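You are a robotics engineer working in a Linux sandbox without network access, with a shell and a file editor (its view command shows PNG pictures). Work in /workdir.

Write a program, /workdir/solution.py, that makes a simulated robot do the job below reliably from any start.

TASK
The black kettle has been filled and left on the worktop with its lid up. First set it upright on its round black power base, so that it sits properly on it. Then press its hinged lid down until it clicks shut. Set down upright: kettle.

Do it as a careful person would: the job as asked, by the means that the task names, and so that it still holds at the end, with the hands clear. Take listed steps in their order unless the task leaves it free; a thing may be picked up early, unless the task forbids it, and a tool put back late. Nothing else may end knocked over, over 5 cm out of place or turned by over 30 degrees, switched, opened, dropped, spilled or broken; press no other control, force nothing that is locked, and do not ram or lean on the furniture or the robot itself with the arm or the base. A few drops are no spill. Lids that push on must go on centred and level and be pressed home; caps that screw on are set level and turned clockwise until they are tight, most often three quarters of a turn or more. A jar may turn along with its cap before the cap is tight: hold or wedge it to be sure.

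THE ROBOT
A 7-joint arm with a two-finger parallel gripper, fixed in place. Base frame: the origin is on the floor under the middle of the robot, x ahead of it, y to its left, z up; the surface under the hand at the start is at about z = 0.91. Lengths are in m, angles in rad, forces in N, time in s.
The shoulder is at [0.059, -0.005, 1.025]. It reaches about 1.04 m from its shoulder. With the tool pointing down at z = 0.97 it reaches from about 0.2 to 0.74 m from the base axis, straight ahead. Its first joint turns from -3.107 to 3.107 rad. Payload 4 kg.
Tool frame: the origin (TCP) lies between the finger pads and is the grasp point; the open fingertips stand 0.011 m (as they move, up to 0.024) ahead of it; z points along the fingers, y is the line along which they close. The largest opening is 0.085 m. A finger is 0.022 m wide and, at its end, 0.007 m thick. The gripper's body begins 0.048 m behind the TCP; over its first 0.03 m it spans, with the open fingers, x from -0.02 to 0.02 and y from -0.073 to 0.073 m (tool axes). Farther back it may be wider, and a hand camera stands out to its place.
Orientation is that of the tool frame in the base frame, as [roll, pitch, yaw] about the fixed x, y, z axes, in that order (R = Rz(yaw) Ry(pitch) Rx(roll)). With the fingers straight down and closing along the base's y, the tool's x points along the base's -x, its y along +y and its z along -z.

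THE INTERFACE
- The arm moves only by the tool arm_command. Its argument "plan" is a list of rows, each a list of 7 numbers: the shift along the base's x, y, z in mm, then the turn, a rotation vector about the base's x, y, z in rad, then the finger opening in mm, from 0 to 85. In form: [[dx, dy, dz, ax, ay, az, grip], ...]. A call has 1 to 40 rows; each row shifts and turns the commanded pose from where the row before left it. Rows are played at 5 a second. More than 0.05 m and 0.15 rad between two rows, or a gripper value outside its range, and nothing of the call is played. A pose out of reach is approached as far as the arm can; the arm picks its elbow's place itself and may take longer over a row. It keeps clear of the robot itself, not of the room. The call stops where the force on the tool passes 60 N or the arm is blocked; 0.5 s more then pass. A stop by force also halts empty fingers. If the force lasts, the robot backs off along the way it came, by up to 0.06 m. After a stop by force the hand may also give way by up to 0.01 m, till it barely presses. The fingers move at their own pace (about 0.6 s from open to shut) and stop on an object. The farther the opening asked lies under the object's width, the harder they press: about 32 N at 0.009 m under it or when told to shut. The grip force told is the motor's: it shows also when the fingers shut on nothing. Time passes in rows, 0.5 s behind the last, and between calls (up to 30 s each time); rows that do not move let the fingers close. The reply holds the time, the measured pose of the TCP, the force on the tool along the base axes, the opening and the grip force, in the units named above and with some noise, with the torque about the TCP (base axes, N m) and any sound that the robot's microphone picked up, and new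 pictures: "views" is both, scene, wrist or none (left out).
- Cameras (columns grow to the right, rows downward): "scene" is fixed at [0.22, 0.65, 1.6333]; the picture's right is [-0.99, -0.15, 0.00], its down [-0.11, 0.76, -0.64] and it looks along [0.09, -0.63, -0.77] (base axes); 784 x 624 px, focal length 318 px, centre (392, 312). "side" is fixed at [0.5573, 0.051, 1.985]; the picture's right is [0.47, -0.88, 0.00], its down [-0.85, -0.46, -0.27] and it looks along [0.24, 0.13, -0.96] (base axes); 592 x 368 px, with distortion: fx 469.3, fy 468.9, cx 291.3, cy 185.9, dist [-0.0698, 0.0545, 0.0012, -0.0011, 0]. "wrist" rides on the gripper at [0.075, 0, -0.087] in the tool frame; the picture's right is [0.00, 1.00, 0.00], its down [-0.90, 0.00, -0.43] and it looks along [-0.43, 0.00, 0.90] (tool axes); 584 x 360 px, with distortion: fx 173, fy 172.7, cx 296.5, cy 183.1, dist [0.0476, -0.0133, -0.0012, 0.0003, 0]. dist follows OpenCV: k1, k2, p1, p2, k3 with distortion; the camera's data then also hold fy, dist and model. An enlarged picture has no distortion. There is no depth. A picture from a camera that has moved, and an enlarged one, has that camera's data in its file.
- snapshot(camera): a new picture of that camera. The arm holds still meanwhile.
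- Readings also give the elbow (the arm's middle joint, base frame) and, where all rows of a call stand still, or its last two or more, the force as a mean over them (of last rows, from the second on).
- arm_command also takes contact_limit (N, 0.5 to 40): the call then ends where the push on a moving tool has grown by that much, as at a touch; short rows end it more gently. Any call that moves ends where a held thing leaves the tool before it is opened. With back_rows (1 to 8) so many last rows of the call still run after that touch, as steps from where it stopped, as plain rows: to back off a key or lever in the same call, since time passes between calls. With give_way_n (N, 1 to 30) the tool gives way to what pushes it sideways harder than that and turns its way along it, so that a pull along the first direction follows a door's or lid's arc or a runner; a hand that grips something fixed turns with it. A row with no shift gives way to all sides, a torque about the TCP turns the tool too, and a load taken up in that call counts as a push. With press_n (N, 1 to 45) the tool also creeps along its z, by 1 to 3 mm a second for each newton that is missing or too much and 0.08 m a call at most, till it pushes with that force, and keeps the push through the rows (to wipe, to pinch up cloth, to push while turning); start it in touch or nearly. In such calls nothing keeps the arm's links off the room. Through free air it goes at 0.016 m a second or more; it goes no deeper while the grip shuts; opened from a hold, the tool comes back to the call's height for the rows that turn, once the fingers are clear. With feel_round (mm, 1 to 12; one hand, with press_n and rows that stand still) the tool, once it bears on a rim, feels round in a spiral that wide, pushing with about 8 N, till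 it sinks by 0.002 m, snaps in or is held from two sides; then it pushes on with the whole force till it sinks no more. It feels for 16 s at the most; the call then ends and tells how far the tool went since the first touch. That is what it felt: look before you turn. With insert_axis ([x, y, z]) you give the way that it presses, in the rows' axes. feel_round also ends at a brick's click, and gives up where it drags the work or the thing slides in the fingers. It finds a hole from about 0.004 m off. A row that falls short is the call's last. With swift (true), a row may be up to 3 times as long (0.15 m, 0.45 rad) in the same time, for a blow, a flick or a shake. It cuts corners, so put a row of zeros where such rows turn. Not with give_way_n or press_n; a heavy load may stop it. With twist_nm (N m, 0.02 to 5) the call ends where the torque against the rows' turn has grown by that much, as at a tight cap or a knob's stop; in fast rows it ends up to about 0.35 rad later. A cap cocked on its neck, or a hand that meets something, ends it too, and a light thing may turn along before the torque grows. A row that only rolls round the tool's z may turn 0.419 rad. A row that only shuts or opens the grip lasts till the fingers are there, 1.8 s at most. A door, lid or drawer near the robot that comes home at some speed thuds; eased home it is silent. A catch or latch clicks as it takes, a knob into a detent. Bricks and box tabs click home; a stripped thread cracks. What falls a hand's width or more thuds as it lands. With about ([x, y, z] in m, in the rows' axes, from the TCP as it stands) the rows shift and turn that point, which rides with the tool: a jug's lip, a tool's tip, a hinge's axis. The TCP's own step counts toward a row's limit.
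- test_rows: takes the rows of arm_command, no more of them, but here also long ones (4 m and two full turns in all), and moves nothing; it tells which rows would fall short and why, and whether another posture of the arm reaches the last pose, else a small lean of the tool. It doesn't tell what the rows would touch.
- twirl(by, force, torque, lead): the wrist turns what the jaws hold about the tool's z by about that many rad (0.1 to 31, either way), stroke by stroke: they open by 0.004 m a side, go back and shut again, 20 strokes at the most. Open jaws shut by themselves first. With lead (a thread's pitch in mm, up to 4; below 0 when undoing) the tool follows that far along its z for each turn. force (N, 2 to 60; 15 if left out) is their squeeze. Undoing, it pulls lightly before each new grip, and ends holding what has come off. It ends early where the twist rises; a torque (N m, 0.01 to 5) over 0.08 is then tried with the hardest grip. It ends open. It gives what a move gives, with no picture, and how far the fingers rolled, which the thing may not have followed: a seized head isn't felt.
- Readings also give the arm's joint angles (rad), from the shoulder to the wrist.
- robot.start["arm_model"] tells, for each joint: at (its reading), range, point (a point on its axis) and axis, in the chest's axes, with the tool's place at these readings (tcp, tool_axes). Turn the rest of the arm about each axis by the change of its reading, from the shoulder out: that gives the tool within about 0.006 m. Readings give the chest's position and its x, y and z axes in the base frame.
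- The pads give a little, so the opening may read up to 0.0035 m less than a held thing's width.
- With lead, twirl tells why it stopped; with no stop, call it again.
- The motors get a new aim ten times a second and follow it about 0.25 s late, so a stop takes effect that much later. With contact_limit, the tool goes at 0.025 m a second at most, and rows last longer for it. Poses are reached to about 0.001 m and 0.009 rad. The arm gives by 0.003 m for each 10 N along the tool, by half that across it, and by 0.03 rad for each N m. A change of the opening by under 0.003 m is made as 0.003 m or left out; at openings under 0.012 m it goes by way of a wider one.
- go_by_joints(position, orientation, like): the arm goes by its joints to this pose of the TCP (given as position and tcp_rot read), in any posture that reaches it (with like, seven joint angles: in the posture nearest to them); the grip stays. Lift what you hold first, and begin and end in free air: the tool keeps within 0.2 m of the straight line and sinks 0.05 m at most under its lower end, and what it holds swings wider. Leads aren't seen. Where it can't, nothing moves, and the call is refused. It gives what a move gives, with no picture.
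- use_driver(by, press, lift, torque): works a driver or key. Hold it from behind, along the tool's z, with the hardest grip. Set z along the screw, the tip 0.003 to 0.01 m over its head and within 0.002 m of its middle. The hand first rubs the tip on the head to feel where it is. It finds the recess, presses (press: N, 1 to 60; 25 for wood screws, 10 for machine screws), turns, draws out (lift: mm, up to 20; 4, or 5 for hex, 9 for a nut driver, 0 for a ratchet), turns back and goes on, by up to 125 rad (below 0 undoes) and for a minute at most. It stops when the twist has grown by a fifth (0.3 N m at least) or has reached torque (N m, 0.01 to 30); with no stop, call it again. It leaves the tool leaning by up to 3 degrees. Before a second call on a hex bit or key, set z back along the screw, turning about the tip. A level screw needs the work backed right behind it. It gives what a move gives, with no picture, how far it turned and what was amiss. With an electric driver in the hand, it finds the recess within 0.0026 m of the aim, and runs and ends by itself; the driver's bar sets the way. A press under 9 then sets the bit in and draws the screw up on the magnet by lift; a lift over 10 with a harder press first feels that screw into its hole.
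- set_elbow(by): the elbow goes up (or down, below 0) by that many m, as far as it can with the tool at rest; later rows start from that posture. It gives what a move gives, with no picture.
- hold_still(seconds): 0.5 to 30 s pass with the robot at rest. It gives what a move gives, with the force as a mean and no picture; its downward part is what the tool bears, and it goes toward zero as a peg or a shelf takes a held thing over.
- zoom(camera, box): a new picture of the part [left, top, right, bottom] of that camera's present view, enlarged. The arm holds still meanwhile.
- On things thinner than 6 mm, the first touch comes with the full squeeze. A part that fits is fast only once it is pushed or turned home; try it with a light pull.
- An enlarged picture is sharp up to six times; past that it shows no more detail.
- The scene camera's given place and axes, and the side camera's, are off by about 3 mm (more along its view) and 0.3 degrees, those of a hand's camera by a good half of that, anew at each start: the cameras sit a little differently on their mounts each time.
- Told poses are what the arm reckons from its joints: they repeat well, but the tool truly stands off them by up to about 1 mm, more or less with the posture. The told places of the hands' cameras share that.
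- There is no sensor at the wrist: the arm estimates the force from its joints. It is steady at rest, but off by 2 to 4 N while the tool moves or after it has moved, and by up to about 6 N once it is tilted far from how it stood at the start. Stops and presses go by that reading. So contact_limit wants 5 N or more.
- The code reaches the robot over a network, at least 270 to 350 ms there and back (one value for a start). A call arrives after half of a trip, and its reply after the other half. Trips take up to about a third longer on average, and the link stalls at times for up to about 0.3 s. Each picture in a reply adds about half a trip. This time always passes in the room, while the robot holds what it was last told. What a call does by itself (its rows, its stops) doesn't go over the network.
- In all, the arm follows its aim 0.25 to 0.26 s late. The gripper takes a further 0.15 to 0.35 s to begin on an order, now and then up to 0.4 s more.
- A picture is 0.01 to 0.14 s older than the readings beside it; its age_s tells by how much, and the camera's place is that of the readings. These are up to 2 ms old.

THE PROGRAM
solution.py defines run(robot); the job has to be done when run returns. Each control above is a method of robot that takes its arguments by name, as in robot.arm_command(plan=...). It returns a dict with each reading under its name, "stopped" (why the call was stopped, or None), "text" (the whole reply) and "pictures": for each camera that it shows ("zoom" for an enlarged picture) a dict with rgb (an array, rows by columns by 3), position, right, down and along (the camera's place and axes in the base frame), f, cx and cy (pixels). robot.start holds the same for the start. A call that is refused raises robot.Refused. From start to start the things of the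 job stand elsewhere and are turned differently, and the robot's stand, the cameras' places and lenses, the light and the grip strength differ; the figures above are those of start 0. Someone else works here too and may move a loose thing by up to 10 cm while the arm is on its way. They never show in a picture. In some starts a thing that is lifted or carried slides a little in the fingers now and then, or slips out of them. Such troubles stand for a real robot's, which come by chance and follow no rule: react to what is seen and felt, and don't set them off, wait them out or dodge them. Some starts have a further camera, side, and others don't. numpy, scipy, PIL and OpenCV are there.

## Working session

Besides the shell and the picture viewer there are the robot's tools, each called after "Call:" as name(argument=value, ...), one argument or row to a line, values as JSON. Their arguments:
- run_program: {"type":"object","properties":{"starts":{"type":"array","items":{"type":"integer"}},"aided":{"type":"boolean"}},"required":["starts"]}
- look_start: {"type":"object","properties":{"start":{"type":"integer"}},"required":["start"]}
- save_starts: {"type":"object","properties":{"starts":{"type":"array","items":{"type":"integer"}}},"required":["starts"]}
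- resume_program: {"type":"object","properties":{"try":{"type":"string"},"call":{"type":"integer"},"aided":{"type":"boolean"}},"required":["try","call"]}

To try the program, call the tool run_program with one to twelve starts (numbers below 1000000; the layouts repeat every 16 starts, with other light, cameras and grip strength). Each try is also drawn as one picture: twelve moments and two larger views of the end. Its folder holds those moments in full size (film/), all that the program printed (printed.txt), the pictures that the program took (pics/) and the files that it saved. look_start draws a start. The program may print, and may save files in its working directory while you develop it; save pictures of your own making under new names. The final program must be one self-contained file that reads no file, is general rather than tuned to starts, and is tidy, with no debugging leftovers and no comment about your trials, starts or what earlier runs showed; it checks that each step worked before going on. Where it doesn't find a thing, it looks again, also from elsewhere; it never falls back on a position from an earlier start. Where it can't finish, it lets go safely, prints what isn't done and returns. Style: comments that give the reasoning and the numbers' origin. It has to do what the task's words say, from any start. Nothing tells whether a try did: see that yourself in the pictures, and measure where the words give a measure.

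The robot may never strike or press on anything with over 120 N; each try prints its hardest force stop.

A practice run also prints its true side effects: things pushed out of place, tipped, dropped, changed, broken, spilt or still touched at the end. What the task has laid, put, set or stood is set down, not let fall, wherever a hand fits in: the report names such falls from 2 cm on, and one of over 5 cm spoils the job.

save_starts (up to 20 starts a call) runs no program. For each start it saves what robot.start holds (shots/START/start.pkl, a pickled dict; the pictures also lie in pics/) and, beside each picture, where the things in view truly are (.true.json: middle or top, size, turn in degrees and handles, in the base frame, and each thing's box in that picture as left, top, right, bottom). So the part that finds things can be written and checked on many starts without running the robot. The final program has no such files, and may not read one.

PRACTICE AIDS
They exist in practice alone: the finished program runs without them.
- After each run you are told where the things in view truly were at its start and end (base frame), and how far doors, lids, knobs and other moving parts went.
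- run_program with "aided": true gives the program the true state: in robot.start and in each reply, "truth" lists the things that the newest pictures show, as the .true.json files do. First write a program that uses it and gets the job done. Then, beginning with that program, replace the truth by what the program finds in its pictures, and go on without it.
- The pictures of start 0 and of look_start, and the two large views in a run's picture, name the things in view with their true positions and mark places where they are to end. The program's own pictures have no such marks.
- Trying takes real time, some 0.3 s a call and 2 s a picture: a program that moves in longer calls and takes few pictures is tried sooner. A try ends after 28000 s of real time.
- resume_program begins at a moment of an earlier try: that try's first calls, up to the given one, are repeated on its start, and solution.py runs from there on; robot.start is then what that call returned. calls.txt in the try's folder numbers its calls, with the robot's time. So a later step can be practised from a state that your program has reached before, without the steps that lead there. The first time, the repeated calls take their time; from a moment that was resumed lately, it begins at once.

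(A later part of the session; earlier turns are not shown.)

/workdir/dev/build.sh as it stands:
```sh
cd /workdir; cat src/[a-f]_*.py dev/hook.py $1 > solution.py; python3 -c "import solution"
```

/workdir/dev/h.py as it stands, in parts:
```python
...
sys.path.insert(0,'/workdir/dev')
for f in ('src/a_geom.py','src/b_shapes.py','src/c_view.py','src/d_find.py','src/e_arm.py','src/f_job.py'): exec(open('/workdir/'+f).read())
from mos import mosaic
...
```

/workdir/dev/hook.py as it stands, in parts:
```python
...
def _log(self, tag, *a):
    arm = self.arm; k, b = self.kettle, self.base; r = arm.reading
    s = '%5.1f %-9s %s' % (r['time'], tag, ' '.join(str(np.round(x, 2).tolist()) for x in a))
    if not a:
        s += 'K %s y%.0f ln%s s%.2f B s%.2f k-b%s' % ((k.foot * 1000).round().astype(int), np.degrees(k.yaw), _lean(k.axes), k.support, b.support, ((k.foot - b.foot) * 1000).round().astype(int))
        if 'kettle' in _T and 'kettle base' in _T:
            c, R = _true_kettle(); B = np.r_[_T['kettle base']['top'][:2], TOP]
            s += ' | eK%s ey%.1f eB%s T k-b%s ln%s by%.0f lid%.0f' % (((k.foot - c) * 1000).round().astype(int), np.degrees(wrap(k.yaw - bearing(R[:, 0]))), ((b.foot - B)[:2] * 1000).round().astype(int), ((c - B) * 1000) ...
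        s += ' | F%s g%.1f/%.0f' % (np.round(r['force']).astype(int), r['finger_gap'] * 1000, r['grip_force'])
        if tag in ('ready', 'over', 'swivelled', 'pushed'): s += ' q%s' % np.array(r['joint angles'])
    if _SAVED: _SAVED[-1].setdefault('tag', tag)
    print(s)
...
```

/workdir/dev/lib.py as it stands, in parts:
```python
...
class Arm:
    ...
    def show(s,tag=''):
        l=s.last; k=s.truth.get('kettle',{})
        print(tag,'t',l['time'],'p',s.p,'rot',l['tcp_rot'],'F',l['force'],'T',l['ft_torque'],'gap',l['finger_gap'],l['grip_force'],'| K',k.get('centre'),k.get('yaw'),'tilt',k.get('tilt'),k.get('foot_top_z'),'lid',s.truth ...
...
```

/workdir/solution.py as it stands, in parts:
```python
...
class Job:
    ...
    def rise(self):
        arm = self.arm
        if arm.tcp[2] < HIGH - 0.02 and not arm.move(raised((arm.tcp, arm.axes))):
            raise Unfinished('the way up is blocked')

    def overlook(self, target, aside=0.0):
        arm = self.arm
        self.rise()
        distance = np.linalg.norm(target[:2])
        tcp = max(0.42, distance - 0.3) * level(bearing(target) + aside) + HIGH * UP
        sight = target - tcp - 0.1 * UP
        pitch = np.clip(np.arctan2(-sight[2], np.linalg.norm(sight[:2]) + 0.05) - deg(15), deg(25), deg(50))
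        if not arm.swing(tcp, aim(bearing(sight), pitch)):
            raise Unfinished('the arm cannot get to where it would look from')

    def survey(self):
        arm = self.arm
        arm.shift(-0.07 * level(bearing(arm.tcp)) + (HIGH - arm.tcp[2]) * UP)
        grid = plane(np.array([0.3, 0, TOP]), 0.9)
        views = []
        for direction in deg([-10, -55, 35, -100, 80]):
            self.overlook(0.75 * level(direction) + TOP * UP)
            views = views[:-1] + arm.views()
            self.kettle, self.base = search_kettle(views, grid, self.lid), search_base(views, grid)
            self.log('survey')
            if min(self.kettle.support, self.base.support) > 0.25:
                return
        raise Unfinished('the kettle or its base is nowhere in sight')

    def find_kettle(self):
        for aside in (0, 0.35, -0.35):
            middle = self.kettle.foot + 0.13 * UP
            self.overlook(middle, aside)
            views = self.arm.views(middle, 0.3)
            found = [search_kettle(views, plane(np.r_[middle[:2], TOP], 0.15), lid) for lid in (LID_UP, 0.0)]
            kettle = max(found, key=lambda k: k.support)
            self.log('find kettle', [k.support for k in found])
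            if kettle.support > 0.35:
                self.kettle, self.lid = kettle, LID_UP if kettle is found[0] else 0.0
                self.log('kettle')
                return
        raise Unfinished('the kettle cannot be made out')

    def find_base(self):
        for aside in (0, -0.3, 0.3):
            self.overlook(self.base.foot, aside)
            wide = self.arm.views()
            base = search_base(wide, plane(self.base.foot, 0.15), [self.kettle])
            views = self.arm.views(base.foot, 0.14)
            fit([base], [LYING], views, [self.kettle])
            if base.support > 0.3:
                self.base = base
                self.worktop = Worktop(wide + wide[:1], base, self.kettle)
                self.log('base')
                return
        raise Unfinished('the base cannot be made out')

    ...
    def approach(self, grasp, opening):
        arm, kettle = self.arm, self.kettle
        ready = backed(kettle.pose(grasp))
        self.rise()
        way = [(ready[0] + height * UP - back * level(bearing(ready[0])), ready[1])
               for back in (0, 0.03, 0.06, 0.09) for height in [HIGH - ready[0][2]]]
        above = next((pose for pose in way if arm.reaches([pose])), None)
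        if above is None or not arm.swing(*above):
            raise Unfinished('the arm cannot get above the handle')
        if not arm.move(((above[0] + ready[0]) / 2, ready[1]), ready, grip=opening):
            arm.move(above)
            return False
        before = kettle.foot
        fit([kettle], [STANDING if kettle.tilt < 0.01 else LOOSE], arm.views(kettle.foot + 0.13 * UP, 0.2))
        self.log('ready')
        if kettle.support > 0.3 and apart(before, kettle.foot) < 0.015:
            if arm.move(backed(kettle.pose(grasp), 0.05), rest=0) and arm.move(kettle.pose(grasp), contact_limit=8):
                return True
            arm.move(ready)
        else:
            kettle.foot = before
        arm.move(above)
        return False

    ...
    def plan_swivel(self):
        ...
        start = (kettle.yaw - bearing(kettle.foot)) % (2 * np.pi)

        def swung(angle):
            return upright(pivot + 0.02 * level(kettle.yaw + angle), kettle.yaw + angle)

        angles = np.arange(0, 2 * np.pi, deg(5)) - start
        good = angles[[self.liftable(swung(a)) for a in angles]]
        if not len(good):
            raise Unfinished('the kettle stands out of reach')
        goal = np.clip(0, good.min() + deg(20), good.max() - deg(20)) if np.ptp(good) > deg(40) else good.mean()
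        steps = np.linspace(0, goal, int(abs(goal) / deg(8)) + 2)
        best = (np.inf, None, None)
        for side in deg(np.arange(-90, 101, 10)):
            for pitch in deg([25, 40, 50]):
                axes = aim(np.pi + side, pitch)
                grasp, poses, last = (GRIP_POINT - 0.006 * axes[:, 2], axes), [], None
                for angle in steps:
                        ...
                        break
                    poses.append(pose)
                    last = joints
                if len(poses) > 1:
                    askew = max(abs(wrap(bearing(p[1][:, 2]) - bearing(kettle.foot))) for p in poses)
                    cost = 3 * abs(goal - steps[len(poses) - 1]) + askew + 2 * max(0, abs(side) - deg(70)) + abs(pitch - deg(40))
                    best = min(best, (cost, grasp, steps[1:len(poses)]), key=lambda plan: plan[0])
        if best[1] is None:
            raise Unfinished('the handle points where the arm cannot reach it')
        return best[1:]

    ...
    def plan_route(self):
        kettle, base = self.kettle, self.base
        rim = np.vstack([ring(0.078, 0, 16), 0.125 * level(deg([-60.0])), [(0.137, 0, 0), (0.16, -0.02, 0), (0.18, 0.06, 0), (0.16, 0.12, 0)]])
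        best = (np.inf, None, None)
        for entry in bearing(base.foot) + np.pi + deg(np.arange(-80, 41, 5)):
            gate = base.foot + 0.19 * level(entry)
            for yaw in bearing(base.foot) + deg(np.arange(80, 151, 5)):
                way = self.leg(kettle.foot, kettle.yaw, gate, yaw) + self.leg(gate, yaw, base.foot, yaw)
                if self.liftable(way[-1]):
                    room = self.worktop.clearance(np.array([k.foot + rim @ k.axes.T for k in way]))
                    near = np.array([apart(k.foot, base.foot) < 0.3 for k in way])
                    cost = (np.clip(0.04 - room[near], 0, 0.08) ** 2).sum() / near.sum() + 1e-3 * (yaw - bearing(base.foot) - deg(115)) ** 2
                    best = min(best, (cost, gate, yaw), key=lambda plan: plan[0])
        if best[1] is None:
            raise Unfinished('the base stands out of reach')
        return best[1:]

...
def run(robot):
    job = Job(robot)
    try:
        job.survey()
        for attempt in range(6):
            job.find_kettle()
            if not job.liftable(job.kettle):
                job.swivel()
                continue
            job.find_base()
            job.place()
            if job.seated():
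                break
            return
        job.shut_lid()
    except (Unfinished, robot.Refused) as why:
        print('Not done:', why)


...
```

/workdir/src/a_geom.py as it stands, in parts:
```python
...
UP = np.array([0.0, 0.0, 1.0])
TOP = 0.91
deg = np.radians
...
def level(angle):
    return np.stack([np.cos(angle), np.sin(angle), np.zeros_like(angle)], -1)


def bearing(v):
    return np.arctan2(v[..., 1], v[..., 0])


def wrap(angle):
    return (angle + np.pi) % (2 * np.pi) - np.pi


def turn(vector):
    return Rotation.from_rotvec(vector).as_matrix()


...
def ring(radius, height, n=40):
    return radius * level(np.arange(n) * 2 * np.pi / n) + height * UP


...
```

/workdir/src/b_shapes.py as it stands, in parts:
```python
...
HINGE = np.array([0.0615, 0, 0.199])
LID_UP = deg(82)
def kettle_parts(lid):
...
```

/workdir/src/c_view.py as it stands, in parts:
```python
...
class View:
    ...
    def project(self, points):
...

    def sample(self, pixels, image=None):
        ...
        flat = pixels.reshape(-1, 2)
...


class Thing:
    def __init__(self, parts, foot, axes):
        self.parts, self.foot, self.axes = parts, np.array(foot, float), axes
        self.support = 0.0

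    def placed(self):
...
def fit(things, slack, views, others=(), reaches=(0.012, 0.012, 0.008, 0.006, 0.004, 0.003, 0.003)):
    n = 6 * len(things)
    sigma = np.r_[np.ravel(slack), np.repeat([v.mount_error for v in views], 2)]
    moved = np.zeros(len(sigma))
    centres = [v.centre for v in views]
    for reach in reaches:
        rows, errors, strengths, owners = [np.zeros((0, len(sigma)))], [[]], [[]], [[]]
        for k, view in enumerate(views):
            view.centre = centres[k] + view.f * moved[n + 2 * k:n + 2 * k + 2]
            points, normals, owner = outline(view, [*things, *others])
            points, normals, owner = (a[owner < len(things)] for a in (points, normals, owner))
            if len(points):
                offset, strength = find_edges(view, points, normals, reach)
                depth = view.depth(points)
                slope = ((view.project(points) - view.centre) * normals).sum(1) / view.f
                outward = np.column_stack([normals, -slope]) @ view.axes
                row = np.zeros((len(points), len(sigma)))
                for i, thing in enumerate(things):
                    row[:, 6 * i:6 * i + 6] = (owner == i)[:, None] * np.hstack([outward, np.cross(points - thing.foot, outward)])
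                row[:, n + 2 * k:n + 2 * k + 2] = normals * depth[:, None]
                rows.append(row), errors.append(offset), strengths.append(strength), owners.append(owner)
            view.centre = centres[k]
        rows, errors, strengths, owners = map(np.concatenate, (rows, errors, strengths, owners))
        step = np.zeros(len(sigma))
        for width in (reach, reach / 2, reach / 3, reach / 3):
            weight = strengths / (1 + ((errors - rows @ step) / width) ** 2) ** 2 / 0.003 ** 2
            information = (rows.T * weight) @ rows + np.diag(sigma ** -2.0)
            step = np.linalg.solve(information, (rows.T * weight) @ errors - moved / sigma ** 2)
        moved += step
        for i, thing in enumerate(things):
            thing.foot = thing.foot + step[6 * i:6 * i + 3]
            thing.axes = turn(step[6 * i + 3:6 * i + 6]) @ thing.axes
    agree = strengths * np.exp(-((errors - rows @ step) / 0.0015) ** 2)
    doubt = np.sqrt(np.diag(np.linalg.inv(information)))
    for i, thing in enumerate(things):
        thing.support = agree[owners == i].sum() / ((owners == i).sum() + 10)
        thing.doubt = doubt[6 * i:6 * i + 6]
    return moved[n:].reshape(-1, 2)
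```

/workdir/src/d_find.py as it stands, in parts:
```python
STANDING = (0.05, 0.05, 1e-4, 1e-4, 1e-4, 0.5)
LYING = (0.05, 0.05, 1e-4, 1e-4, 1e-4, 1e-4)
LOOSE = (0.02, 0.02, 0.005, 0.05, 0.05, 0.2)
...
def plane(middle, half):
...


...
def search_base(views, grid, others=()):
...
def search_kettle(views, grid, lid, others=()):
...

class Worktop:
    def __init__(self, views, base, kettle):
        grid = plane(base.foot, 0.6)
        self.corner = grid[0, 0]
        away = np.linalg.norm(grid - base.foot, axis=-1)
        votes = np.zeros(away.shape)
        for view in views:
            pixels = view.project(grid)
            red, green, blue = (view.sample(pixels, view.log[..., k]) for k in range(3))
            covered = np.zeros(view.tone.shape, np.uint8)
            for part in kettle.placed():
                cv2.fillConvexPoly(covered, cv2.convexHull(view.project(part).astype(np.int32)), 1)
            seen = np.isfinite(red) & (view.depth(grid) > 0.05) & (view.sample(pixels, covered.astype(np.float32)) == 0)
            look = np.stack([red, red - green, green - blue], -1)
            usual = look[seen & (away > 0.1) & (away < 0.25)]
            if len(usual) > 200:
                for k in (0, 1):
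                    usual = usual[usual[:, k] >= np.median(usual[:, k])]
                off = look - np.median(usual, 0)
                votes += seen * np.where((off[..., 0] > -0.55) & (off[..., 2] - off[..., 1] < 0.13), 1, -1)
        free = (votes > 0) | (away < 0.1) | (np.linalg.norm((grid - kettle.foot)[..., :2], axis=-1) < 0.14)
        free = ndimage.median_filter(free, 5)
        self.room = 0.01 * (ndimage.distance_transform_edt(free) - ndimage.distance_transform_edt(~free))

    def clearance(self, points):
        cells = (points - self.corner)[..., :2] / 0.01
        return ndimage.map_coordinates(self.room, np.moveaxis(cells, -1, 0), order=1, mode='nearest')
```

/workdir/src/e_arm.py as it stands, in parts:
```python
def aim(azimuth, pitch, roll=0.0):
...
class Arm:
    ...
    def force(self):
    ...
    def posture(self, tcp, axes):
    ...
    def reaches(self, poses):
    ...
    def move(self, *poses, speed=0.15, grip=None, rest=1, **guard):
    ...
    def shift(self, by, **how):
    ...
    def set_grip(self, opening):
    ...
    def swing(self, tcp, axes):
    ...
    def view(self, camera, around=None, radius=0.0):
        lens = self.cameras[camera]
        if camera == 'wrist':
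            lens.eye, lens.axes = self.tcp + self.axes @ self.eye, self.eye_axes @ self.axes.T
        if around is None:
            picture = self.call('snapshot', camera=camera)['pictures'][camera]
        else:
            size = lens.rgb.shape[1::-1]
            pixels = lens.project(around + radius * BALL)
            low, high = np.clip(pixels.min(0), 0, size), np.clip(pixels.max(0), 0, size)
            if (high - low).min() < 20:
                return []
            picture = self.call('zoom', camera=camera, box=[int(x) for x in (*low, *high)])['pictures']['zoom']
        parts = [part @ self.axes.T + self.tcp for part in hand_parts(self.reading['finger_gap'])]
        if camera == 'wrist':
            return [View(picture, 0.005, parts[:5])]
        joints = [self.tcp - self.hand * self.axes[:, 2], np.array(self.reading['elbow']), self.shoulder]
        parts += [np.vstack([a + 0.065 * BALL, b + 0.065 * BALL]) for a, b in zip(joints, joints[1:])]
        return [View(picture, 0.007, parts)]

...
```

View /workdir/m.png

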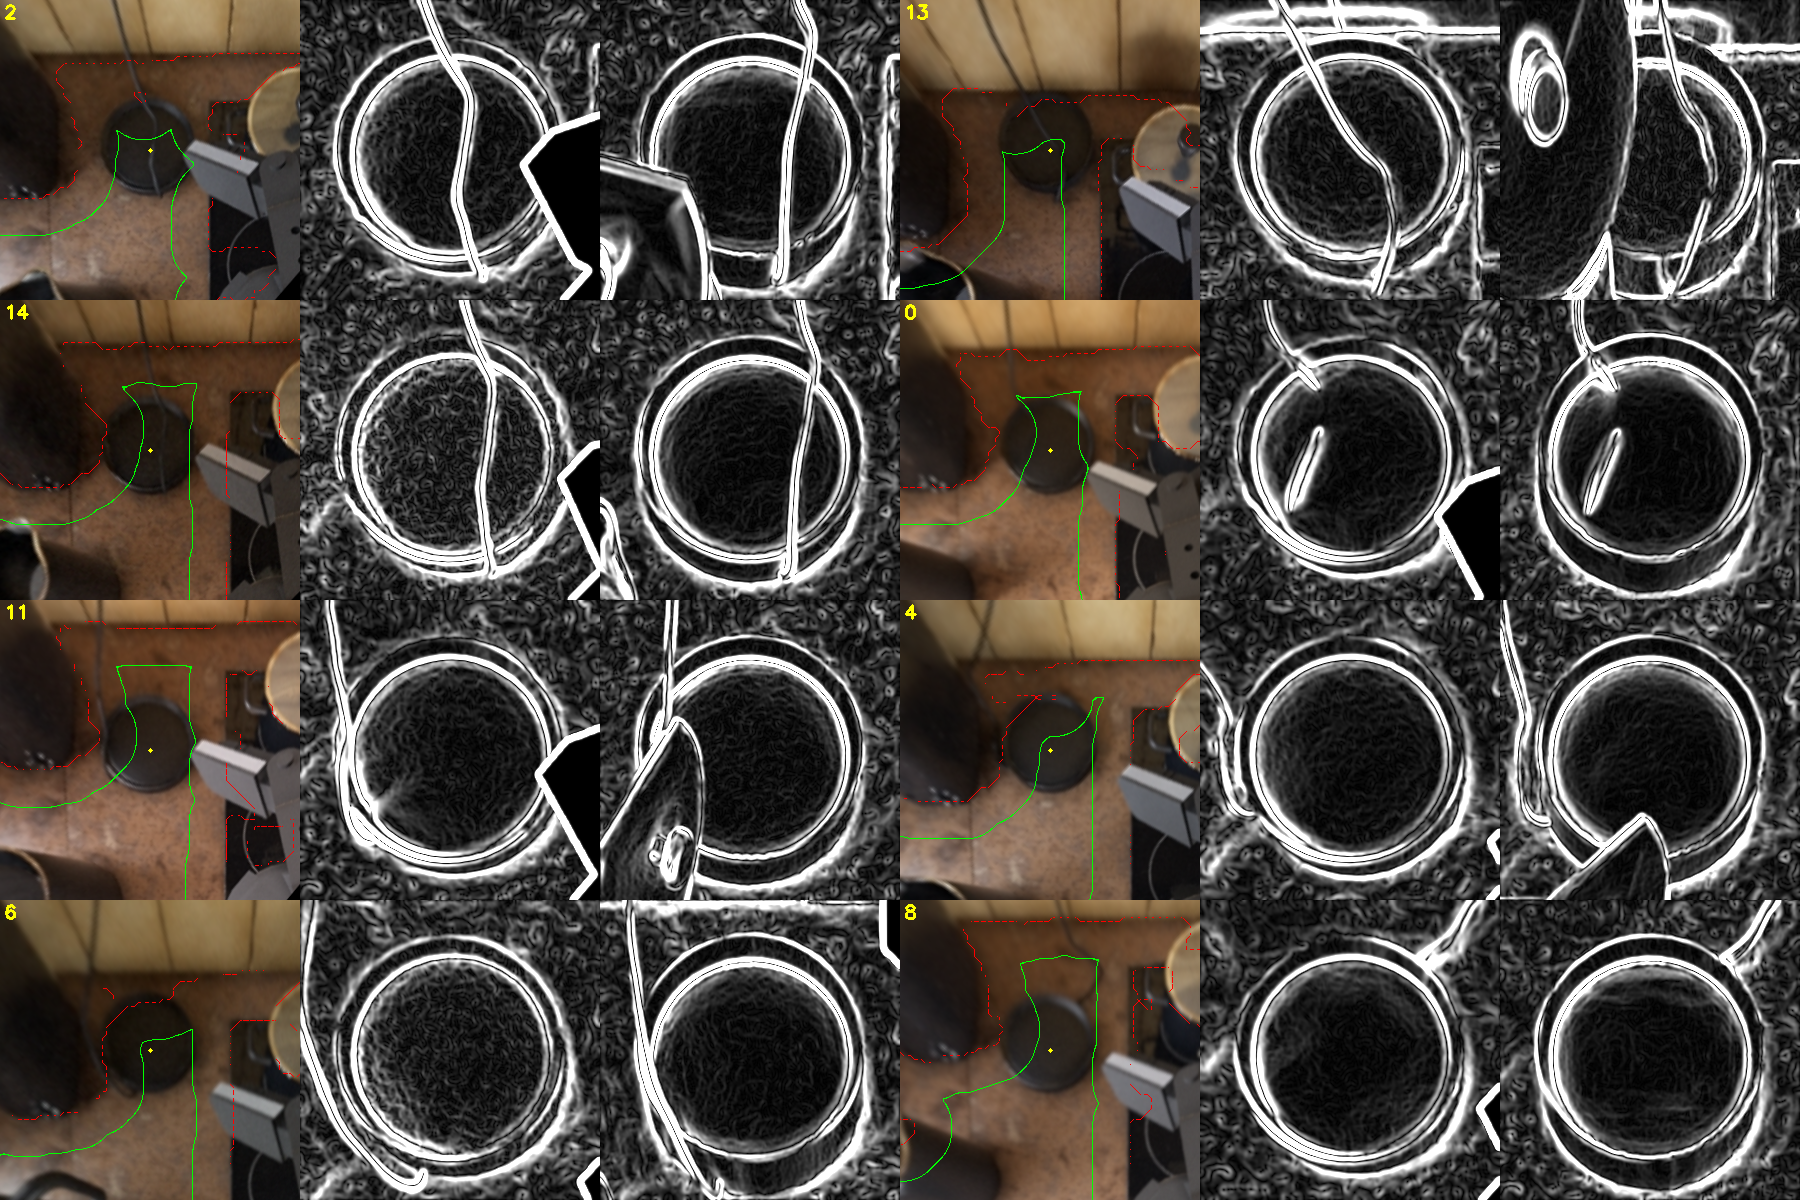

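```bash
cd /workdir && python3 - <<'EOF'
import re
s=open('src/c_view.py').read()
s=s.replace("""        self.support = 0.0
""","""        self.pivot = np.zeros(3)
        self.support = 0.0
""")
s=s.replace("np.cross(points - thing.foot, outward)","np.cross(points - thing.foot - thing.axes @ thing.pivot, outward)")
s=s.replace("""            thing.foot = thing.foot + step[6 * i:6 * i + 3]
            thing.axes = turn(step[6 * i + 3:6 * i + 6]) @ thing.axes
""","""            pivot = thing.foot + thing.axes @ thing.pivot + step[6 * i:6 * i + 3]
            thing.axes = turn(step[6 * i + 3:6 * i + 6]) @ thing.axes
            thing.foot = pivot - thing.axes @ thing.pivot
""")
s=s.replace("rows, errors, strengths, owners = [np.zeros((0, len(sigma)))], [[]], [[]], [[]]","rows, errors, strengths, owners, heights = [np.zeros((0, len(sigma)))], [[]], [[]], [[]], [[]]")
s=s.replace("owners.append(owner)\n","owners.append(owner), heights.append(points[:, 2])\n")
s=s.replace("rows, errors, strengths, owners = map(np.concatenate, (rows, errors, strengths, owners))","rows, errors, strengths, owners, heights = map(np.concatenate, (rows, errors, strengths, owners, heights))")
s=s.replace("""        thing.doubt =""","""        top = (owners == i) & (heights > thing.foot[2] + 0.235)
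        thing.top_support = agree[top].sum() / (top.sum() + 3)
        thing.seen = (owners == i).sum()
        thing.doubt =""")
open('src/c_view.py','w').write(s)

s=open('src/d_find.py').read()
s=s.replace("class Worktop:","""def cord_on_seat(views, base):
    grid = base.foot + 0.001 * np.stack(np.meshgrid(*[np.arange(-70, 71)] * 2, [SEAT * 1000], indexing='ij'), -1)[:, :, 0]
    inside = np.linalg.norm((grid - base.foot)[..., :2], axis=-1) < 0.06
    found = []
    for view in views:
        edges = ndimage.gaussian_gradient_magnitude(view.sample(view.project(grid), view.log[..., 1]), 1.2)
        found.append((grid - base.foot)[inside & (edges > 0.04)][:, :2])
    return found


class Worktop:""")
open('src/d_find.py','w').write(s)
EOF
cat > src/f_job.py <<'EOF'


HIGH = 1.28
RIM, SEAT = 0.023, 0.017
CARRY = (RIM + 0.008) * UP
GRIP_POINT = np.array([0.1255, 0, 0.10])
LIFT = (GRIP_POINT + 0.003 * aim(deg(-90), deg(30))[:, 2], aim(deg(-90), deg(30), deg(-35)))
LIFT_ENTRY = (LIFT[0], aim(deg(-90), deg(30), deg(-15)))
HELD = (0.003, 0.003, 0.008, 0.04, 0.04, 0.15)


class Unfinished(Exception):
    pass


def backed(pose, by=0.09):
    return pose[0] - by * level(bearing(pose[1][:, 2])), pose[1]


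def upright(foot, yaw):
    return Thing([], foot, turn(yaw * UP))


def apart(a, b):
    return np.linalg.norm((a - b)[:2])


def leg(start, end, step=0.03):
    spin = ((end.yaw - bearing(end.foot)) % (2 * np.pi) - (start.yaw - bearing(start.foot)) % (2 * np.pi)
            + bearing(end.foot) - bearing(start.foot))
    count = int(max(apart(start.foot, end.foot), 0.15 * abs(spin)) / step) + 1
    return [upright(np.r_[(start.foot + s * (end.foot - start.foot))[:2], end.foot[2]], start.yaw + s * spin)
            for s in np.arange(1, count + 1) / count]


class Job:
    def __init__(self, robot):
        self.arm = Arm(robot)
        self.kettle = self.base = self.worktop = self.hold = self.cord_side = None
        self.lid = LID_UP

    def log(self, *a):
        pass

    def overhead(self, tcp, axes):
        outward = level(bearing(tcp))
        askew = wrap(bearing(axes[:, 2]) - bearing(tcp))
        options = [(abs(out) + 0.15 * abs(share * askew), out, share)
                   for out in np.arange(-0.15, 0.061, 0.03) for share in (0, 0.15, 0.3, 0.5)]
        for _, out, share in sorted(options):
            pose = np.r_[tcp[:2], HIGH] + out * outward, turn(-share * askew * UP) @ axes
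            if self.arm.reaches([pose]):
                return pose
        raise Unfinished('the arm cannot get above the kettle')

    def rise(self):
        arm = self.arm
        if arm.tcp[2] < HIGH - 0.02 and not arm.move(self.overhead(arm.tcp, arm.axes)):
            raise Unfinished('the way up is blocked')

    def overlook(self, target, aside=0.0):
        arm = self.arm
        self.rise()
        distance = np.linalg.norm(target[:2])
        tcp = max(0.42, distance - 0.3) * level(bearing(target) + aside) + HIGH * UP
        sight = target - tcp - 0.1 * UP
        pitch = np.clip(np.arctan2(-sight[2], np.linalg.norm(sight[:2]) + 0.05) - deg(15), deg(25), deg(50))
        if not arm.swing(tcp, aim(bearing(sight), pitch)):
            raise Unfinished('the arm cannot get to where it would look from')

    def survey(self):
        arm = self.arm
        arm.shift(-0.07 * level(bearing(arm.tcp)) + (HIGH - arm.tcp[2]) * UP)
        grid = plane(np.array([0.3, 0, TOP]), 0.9)
        views = []
        for direction in deg([-10, -55, 35, -100, 80]):
            self.overlook(0.75 * level(direction) + TOP * UP)
            views = views[:-1] + arm.views()
            self.kettle, self.base = search_kettle(views, grid, self.lid), search_base(views, grid)
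            self.log('survey')
            if min(self.kettle.support, self.base.support) > 0.25:
                return
        raise Unfinished('the kettle or its base is nowhere in sight')

    def find_kettle(self):
        for aside in (0, 0.35, -0.35):
            middle = self.kettle.foot + 0.13 * UP
            self.overlook(middle, aside)
            views = self.arm.views(middle, 0.3)
            for lid in (LID_UP, 0.0):
                kettle = search_kettle(views, plane(np.r_[middle[:2], TOP], 0.15), lid)
                self.log('find', lid, kettle.support, kettle.top_support)
                if kettle.top_support > 0.2:
                    break
            if kettle.support > 0.35:
                self.kettle, self.lid = kettle, lid
                self.log('kettle')
                return
        raise Unfinished('the kettle cannot be made out')

    def find_base(self):
        for aside in (0, -0.3, 0.3):
            self.overlook(self.base.foot, aside)
            wide = self.arm.views()
            base = search_base(wide, plane(self.base.foot, 0.15), [self.kettle])
            views = self.arm.views(base.foot, 0.14)
            fit([base], [LYING], views, [self.kettle])
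            if base.support > 0.3:
                self.base = base
                self.worktop = Worktop(wide + wide[:1], base, self.kettle)
                self.cord = cord_on_seat(views[:1], base)[0]
                self.log('cord', len(self.cord), self.cord.mean(0) * 1000 if len(self.cord) else 0)
                self.log('base')
                return
        raise Unfinished('the base cannot be made out')

    def liftable(self, kettle):
        grasp = kettle.pose(LIFT)
        return self.arm.reaches([grasp, backed(grasp)])

    def approach(self, grasp, opening):
        arm, kettle = self.arm, self.kettle
        ready = backed(kettle.pose(grasp))
        self.rise()
        above = self.overhead(*ready)
        if not arm.swing(*above):
            raise Unfinished('the arm cannot get above the handle')
        if not arm.move(ready, grip=opening):
            arm.move(above)
            return False
        before = kettle.foot
        fit([kettle], [STANDING if kettle.tilt < 0.001 else LOOSE], arm.views(kettle.foot + 0.13 * UP, 0.2))
        self.log('ready')
        if kettle.support > 0.3 and apart(before, kettle.foot) < 0.015:
            if arm.move(backed(kettle.pose(grasp), 0.05), rest=0) and arm.move(kettle.pose(grasp), contact_limit=8):
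                return True
            arm.move(ready)
        else:
            kettle.foot = before
        arm.move(above)
        return False

    def withdraw(self):
        arm = self.arm
        arm.move(backed((arm.tcp, arm.axes)), speed=0.06)
        self.rise()

    def plan_swivel(self):
        kettle = self.kettle
        pivot = kettle.foot - 0.02 * level(kettle.yaw)
        start = (kettle.yaw - bearing(kettle.foot)) % (2 * np.pi)

        def swung(angle):
            return upright(pivot + 0.02 * level(kettle.yaw + angle), kettle.yaw + angle)

        angles = np.arange(0, 2 * np.pi, deg(5)) - start
        good = angles[[self.liftable(swung(a)) for a in angles]]
        if not len(good):
            raise Unfinished('the kettle stands out of reach')
        goal = np.clip(0, good.min() + deg(20), good.max() - deg(20)) if np.ptp(good) > deg(40) else good.mean()
        steps = np.linspace(0, goal, int(abs(goal) / deg(8)) + 2)
        best = (np.inf, None, None)
        for side in deg(np.arange(-90, 101, 10)):
            for pitch in deg([25, 40, 50]):
                axes = aim(np.pi + side, pitch)
                grasp, poses, last = (GRIP_POINT - 0.006 * axes[:, 2], axes), [], None
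                for angle in steps:
                    pose = swung(angle).pose(grasp)
                    joints = self.arm.posture(*pose)
                    if joints is None or not self.arm.reaches([backed(pose)]) or last is not None and abs(joints - last).max() > 0.6:
                        break
                    poses.append(pose)
                    last = joints
                if len(poses) > 1:
                    askew = max(abs(wrap(bearing(p[1][:, 2]) - bearing(kettle.foot))) for p in poses)
                    cost = 3 * abs(goal - steps[len(poses) - 1]) + askew + 2 * max(0, abs(side) - deg(70)) + abs(pitch - deg(40))
                    best = min(best, (cost, grasp, [swung(a) for a in steps[1:len(poses)]]), key=lambda plan: plan[0])
        if best[1] is None:
            raise Unfinished('the handle points where the arm cannot reach it')
        return best[1:]

    def swivel(self):
        arm, kettle = self.arm, self.kettle
        grasp, way = self.plan_swivel()
        self.log('swivel', np.degrees(wrap(way[-1].yaw - kettle.yaw)), np.degrees(wrap(bearing(grasp[1][:, 2]) - np.pi)), np.degrees(np.arcsin(-grasp[1][2, 2])))
        planned = kettle.foot
        if not self.approach(grasp, 42):
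            return
        arm.set_grip(0)
        if 0.017 < arm.reading['finger_gap'] < 0.028:
            arm.move(*[(tcp + kettle.foot - planned, axes) for tcp, axes in (k.pose(grasp) for k in way)], speed=0.1)
            kettle.foot, kettle.axes = way[-1].foot, way[-1].axes
        self.log('swivelled')
        arm.set_grip(42)
        self.withdraw()

    def plan_route(self):
        kettle, base = self.kettle, self.base
        rim = np.vstack([ring(0.078, 0, 16), 0.125 * level(deg([-60.0])), [(0.137, 0, 0), (0.16, -0.02, 0), (0.18, 0.06, 0), (0.16, 0.12, 0)]])
        best = (np.inf, None)
        for entry in bearing(base.foot) + np.pi + deg(np.arange(-80, 41, 5)):
            for yaw in bearing(base.foot) + deg(np.arange(80, 151, 5)):
                stops = [upright(base.foot + CARRY + out * level(entry), yaw) for out in (0.19, 0)]
                way = leg(kettle, stops[0]) + leg(*stops)
                if self.liftable(way[-1]):
                    room = self.worktop.clearance(np.array([k.foot + rim @ k.axes.T for k in way if apart(k.foot, base.foot) < 0.3]))
                    cost = (np.clip(0.04 - room, 0, 0.08) ** 2).sum(1).mean() + 1e-3 * (yaw - bearing(base.foot) - deg(115)) ** 2
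                    best = min(best, (cost, stops), key=lambda plan: plan[0])
        if best[1] is None:
            raise Unfinished('the base stands out of reach')
        return best[1]

    def follow(self):
        kettle, arm = self.kettle, self.arm
        kettle.axes = arm.axes @ self.hold[1].T
        kettle.foot = arm.tcp - kettle.axes @ self.hold[0]

    def check_hold(self):
        kettle, base, arm = self.kettle, self.base, self.arm
        self.follow()
        if self.tare - arm.force[2] < 6 or arm.reading['finger_gap'] < 0.03:
            self.log('lost')
            return False
        kettle.pivot = self.hold[0]
        reach = 0.2 + apart(kettle.foot, base.foot) / 3
        views = arm.view('wrist', kettle.foot, 1.0) + arm.view('scene', (kettle.foot + base.foot) / 2 + 0.12 * UP, reach)
        fit([kettle, base], [HELD, (0.008, 0.008, *LYING[2:])], views)
        kettle.pivot = np.zeros(3)
        self.hold = (arm.tcp - kettle.foot) @ kettle.axes, kettle.axes.T @ arm.axes
        self.log('hold')
        return kettle.support > 0.2

    def carry(self, goal, speed):
        way = leg(self.kettle, goal)
        for hop in np.array_split(way, -(-len(way) // 4)):
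            self.arm.move(*[k.pose(self.hold) for k in hop], speed=speed, rest=3)
            if not self.check_hold():
                return False
        return True

    def place(self):
        arm, kettle, base = self.arm, self.kettle, self.base
        stops = self.plan_route()
        self.log('route', *[np.r_[(k.foot - base.foot)[:2] * 1000, np.degrees(k.yaw)].astype(int) for k in stops])
        if not self.approach(LIFT_ENTRY, 47):
            return
        arm.move(kettle.pose(LIFT), grip=49, rest=3, speed=0.1)
        self.tare = arm.force[2]
        arm.set_grip(39)
        self.hold = LIFT
        arm.shift((TOP + CARRY[2] + 0.004 - kettle.foot[2]) * UP, speed=0.02, rest=3)
        planned = base.foot
        if self.check_hold() and all(self.carry(upright(k.foot + base.foot - planned, k.yaw), 0.06) for k in stops):
            for _ in range(4):
                if apart(kettle.foot, base.foot) < 0.002 and kettle.tilt < deg(1):
                    break
                if not self.carry(upright(base.foot + CARRY - 0.003 * UP, kettle.yaw), 0.03):
                    break
        self.put_down()

    def put_down(self):
        arm = self.arm
        arm.shift(-0.05 * UP, speed=0.01, contact_limit=9)
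        self.follow()
        self.log('down')
        self.hold = None
        arm.set_grip(49)
        arm.move((arm.tcp, arm.axes @ LIFT[1].T @ LIFT_ENTRY[1]), speed=0.1, grip=47)
        self.withdraw()

    def seated(self):
        kettle, base = self.kettle, self.base
        self.overlook(kettle.foot + 0.12 * UP)
        views = self.arm.views(kettle.foot + 0.13 * UP, 0.21)
        fit([kettle, base], [LOOSE, LYING], views)
        self.log('seated?')
        self.log('top', kettle.top_support)
        return apart(kettle.foot, base.foot) < 0.01 and kettle.tilt < deg(1.5)

    def shut_lid(self):
        arm, kettle = self.arm, self.kettle
        arm.clicked = False
        axes = aim(deg(-90), deg(20))

        def behind_lid(angle, off):
            tip = HINGE + turn([0, angle, 0]) @ (-0.08, 0.025, off)
            return kettle.pose((tip - 0.024 * axes[:, 2], axes))

        start = behind_lid(LID_UP, 0.045)
        arm.move(backed(start, 0.12), grip=0)
        arm.move(start, speed=0.1)
        arm.move(*[behind_lid(deg(a), 0.022) for a in (82, 70, 60, 50, 40, 30)], speed=0.03, contact_limit=10)
        self.log('pushed')
        axes = aim(deg(-90), deg(25))
        knob = kettle.pose((np.array([-0.013, -0.002, 0.228]) - 0.024 * axes[:, 2] + 0.011 * axes[:, 0], axes))
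        arm.move((knob[0] + 0.015 * UP, knob[1]), speed=0.05, rest=3)
        rest = arm.force[2]
        arm.shift(-0.03 * UP, speed=0.01, contact_limit=6)
        while not arm.clicked and arm.force[2] - rest < 46 and arm.tcp[2] > knob[0][2] - 0.02:
            self.log('press', (arm.tcp[2] - knob[0][2]) * 1000, arm.force[2] - rest)
            arm.shift(-0.002 * UP, speed=0.005, rest=2)
        self.log('pressed', arm.clicked, (arm.tcp[2] - knob[0][2]) * 1000, arm.force[2] - rest)
        arm.shift(0.035 * UP, speed=0.05)
        arm.move(backed((arm.tcp, arm.axes), 0.2))


def run(robot):
    job = Job(robot)
    try:
        job.survey()
        for attempt in range(6):
            job.find_kettle()
            if not job.liftable(job.kettle):
                job.swivel()
                continue
            job.find_base()
            job.place()
            if job.seated():
                break
            return
        job.shut_lid()
        job.kettle.parts = kettle_parts(0.0)
        job.seated()
    except (Unfinished, robot.Refused) as why:
        print('Not done:', why)
EOF
cat > dev/x2.py <<'EOF'
_plan = Job.plan_route
def _pr(self):
    stops = _plan(self); b = self.base.foot
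    if len(self.cord) > 300:
        U, V = level(deg(45)), level(deg(-45))
        off = 0.045
        return [upright(b + CARRY + off * U - 0.19 * V, deg(140)), upright(b + CARRY - 0.003 * UP + off * U - 0.09 * V, deg(145)), upright(b + CARRY - 0.003 * UP + off * U, deg(145)), upright(b + CARRY - 0.003 * UP, deg(125))]
    return stops
Job.plan_route = _pr
EOF
sh dev/build.sh dev/x2.py
cat > dev/show.sh <<'EOF'
# usage: show.sh RUN [pattern]
for d in /workdir/runs/$1_*; do echo "== $d"; sed -E 's/ k-b\[[^]]*\] \|/ |/; s/  +/ /g; s/\[ /[/g' $d/printed.txt | grep -E "${2:-.}"; done
EOF
```

```text
(no output)
```

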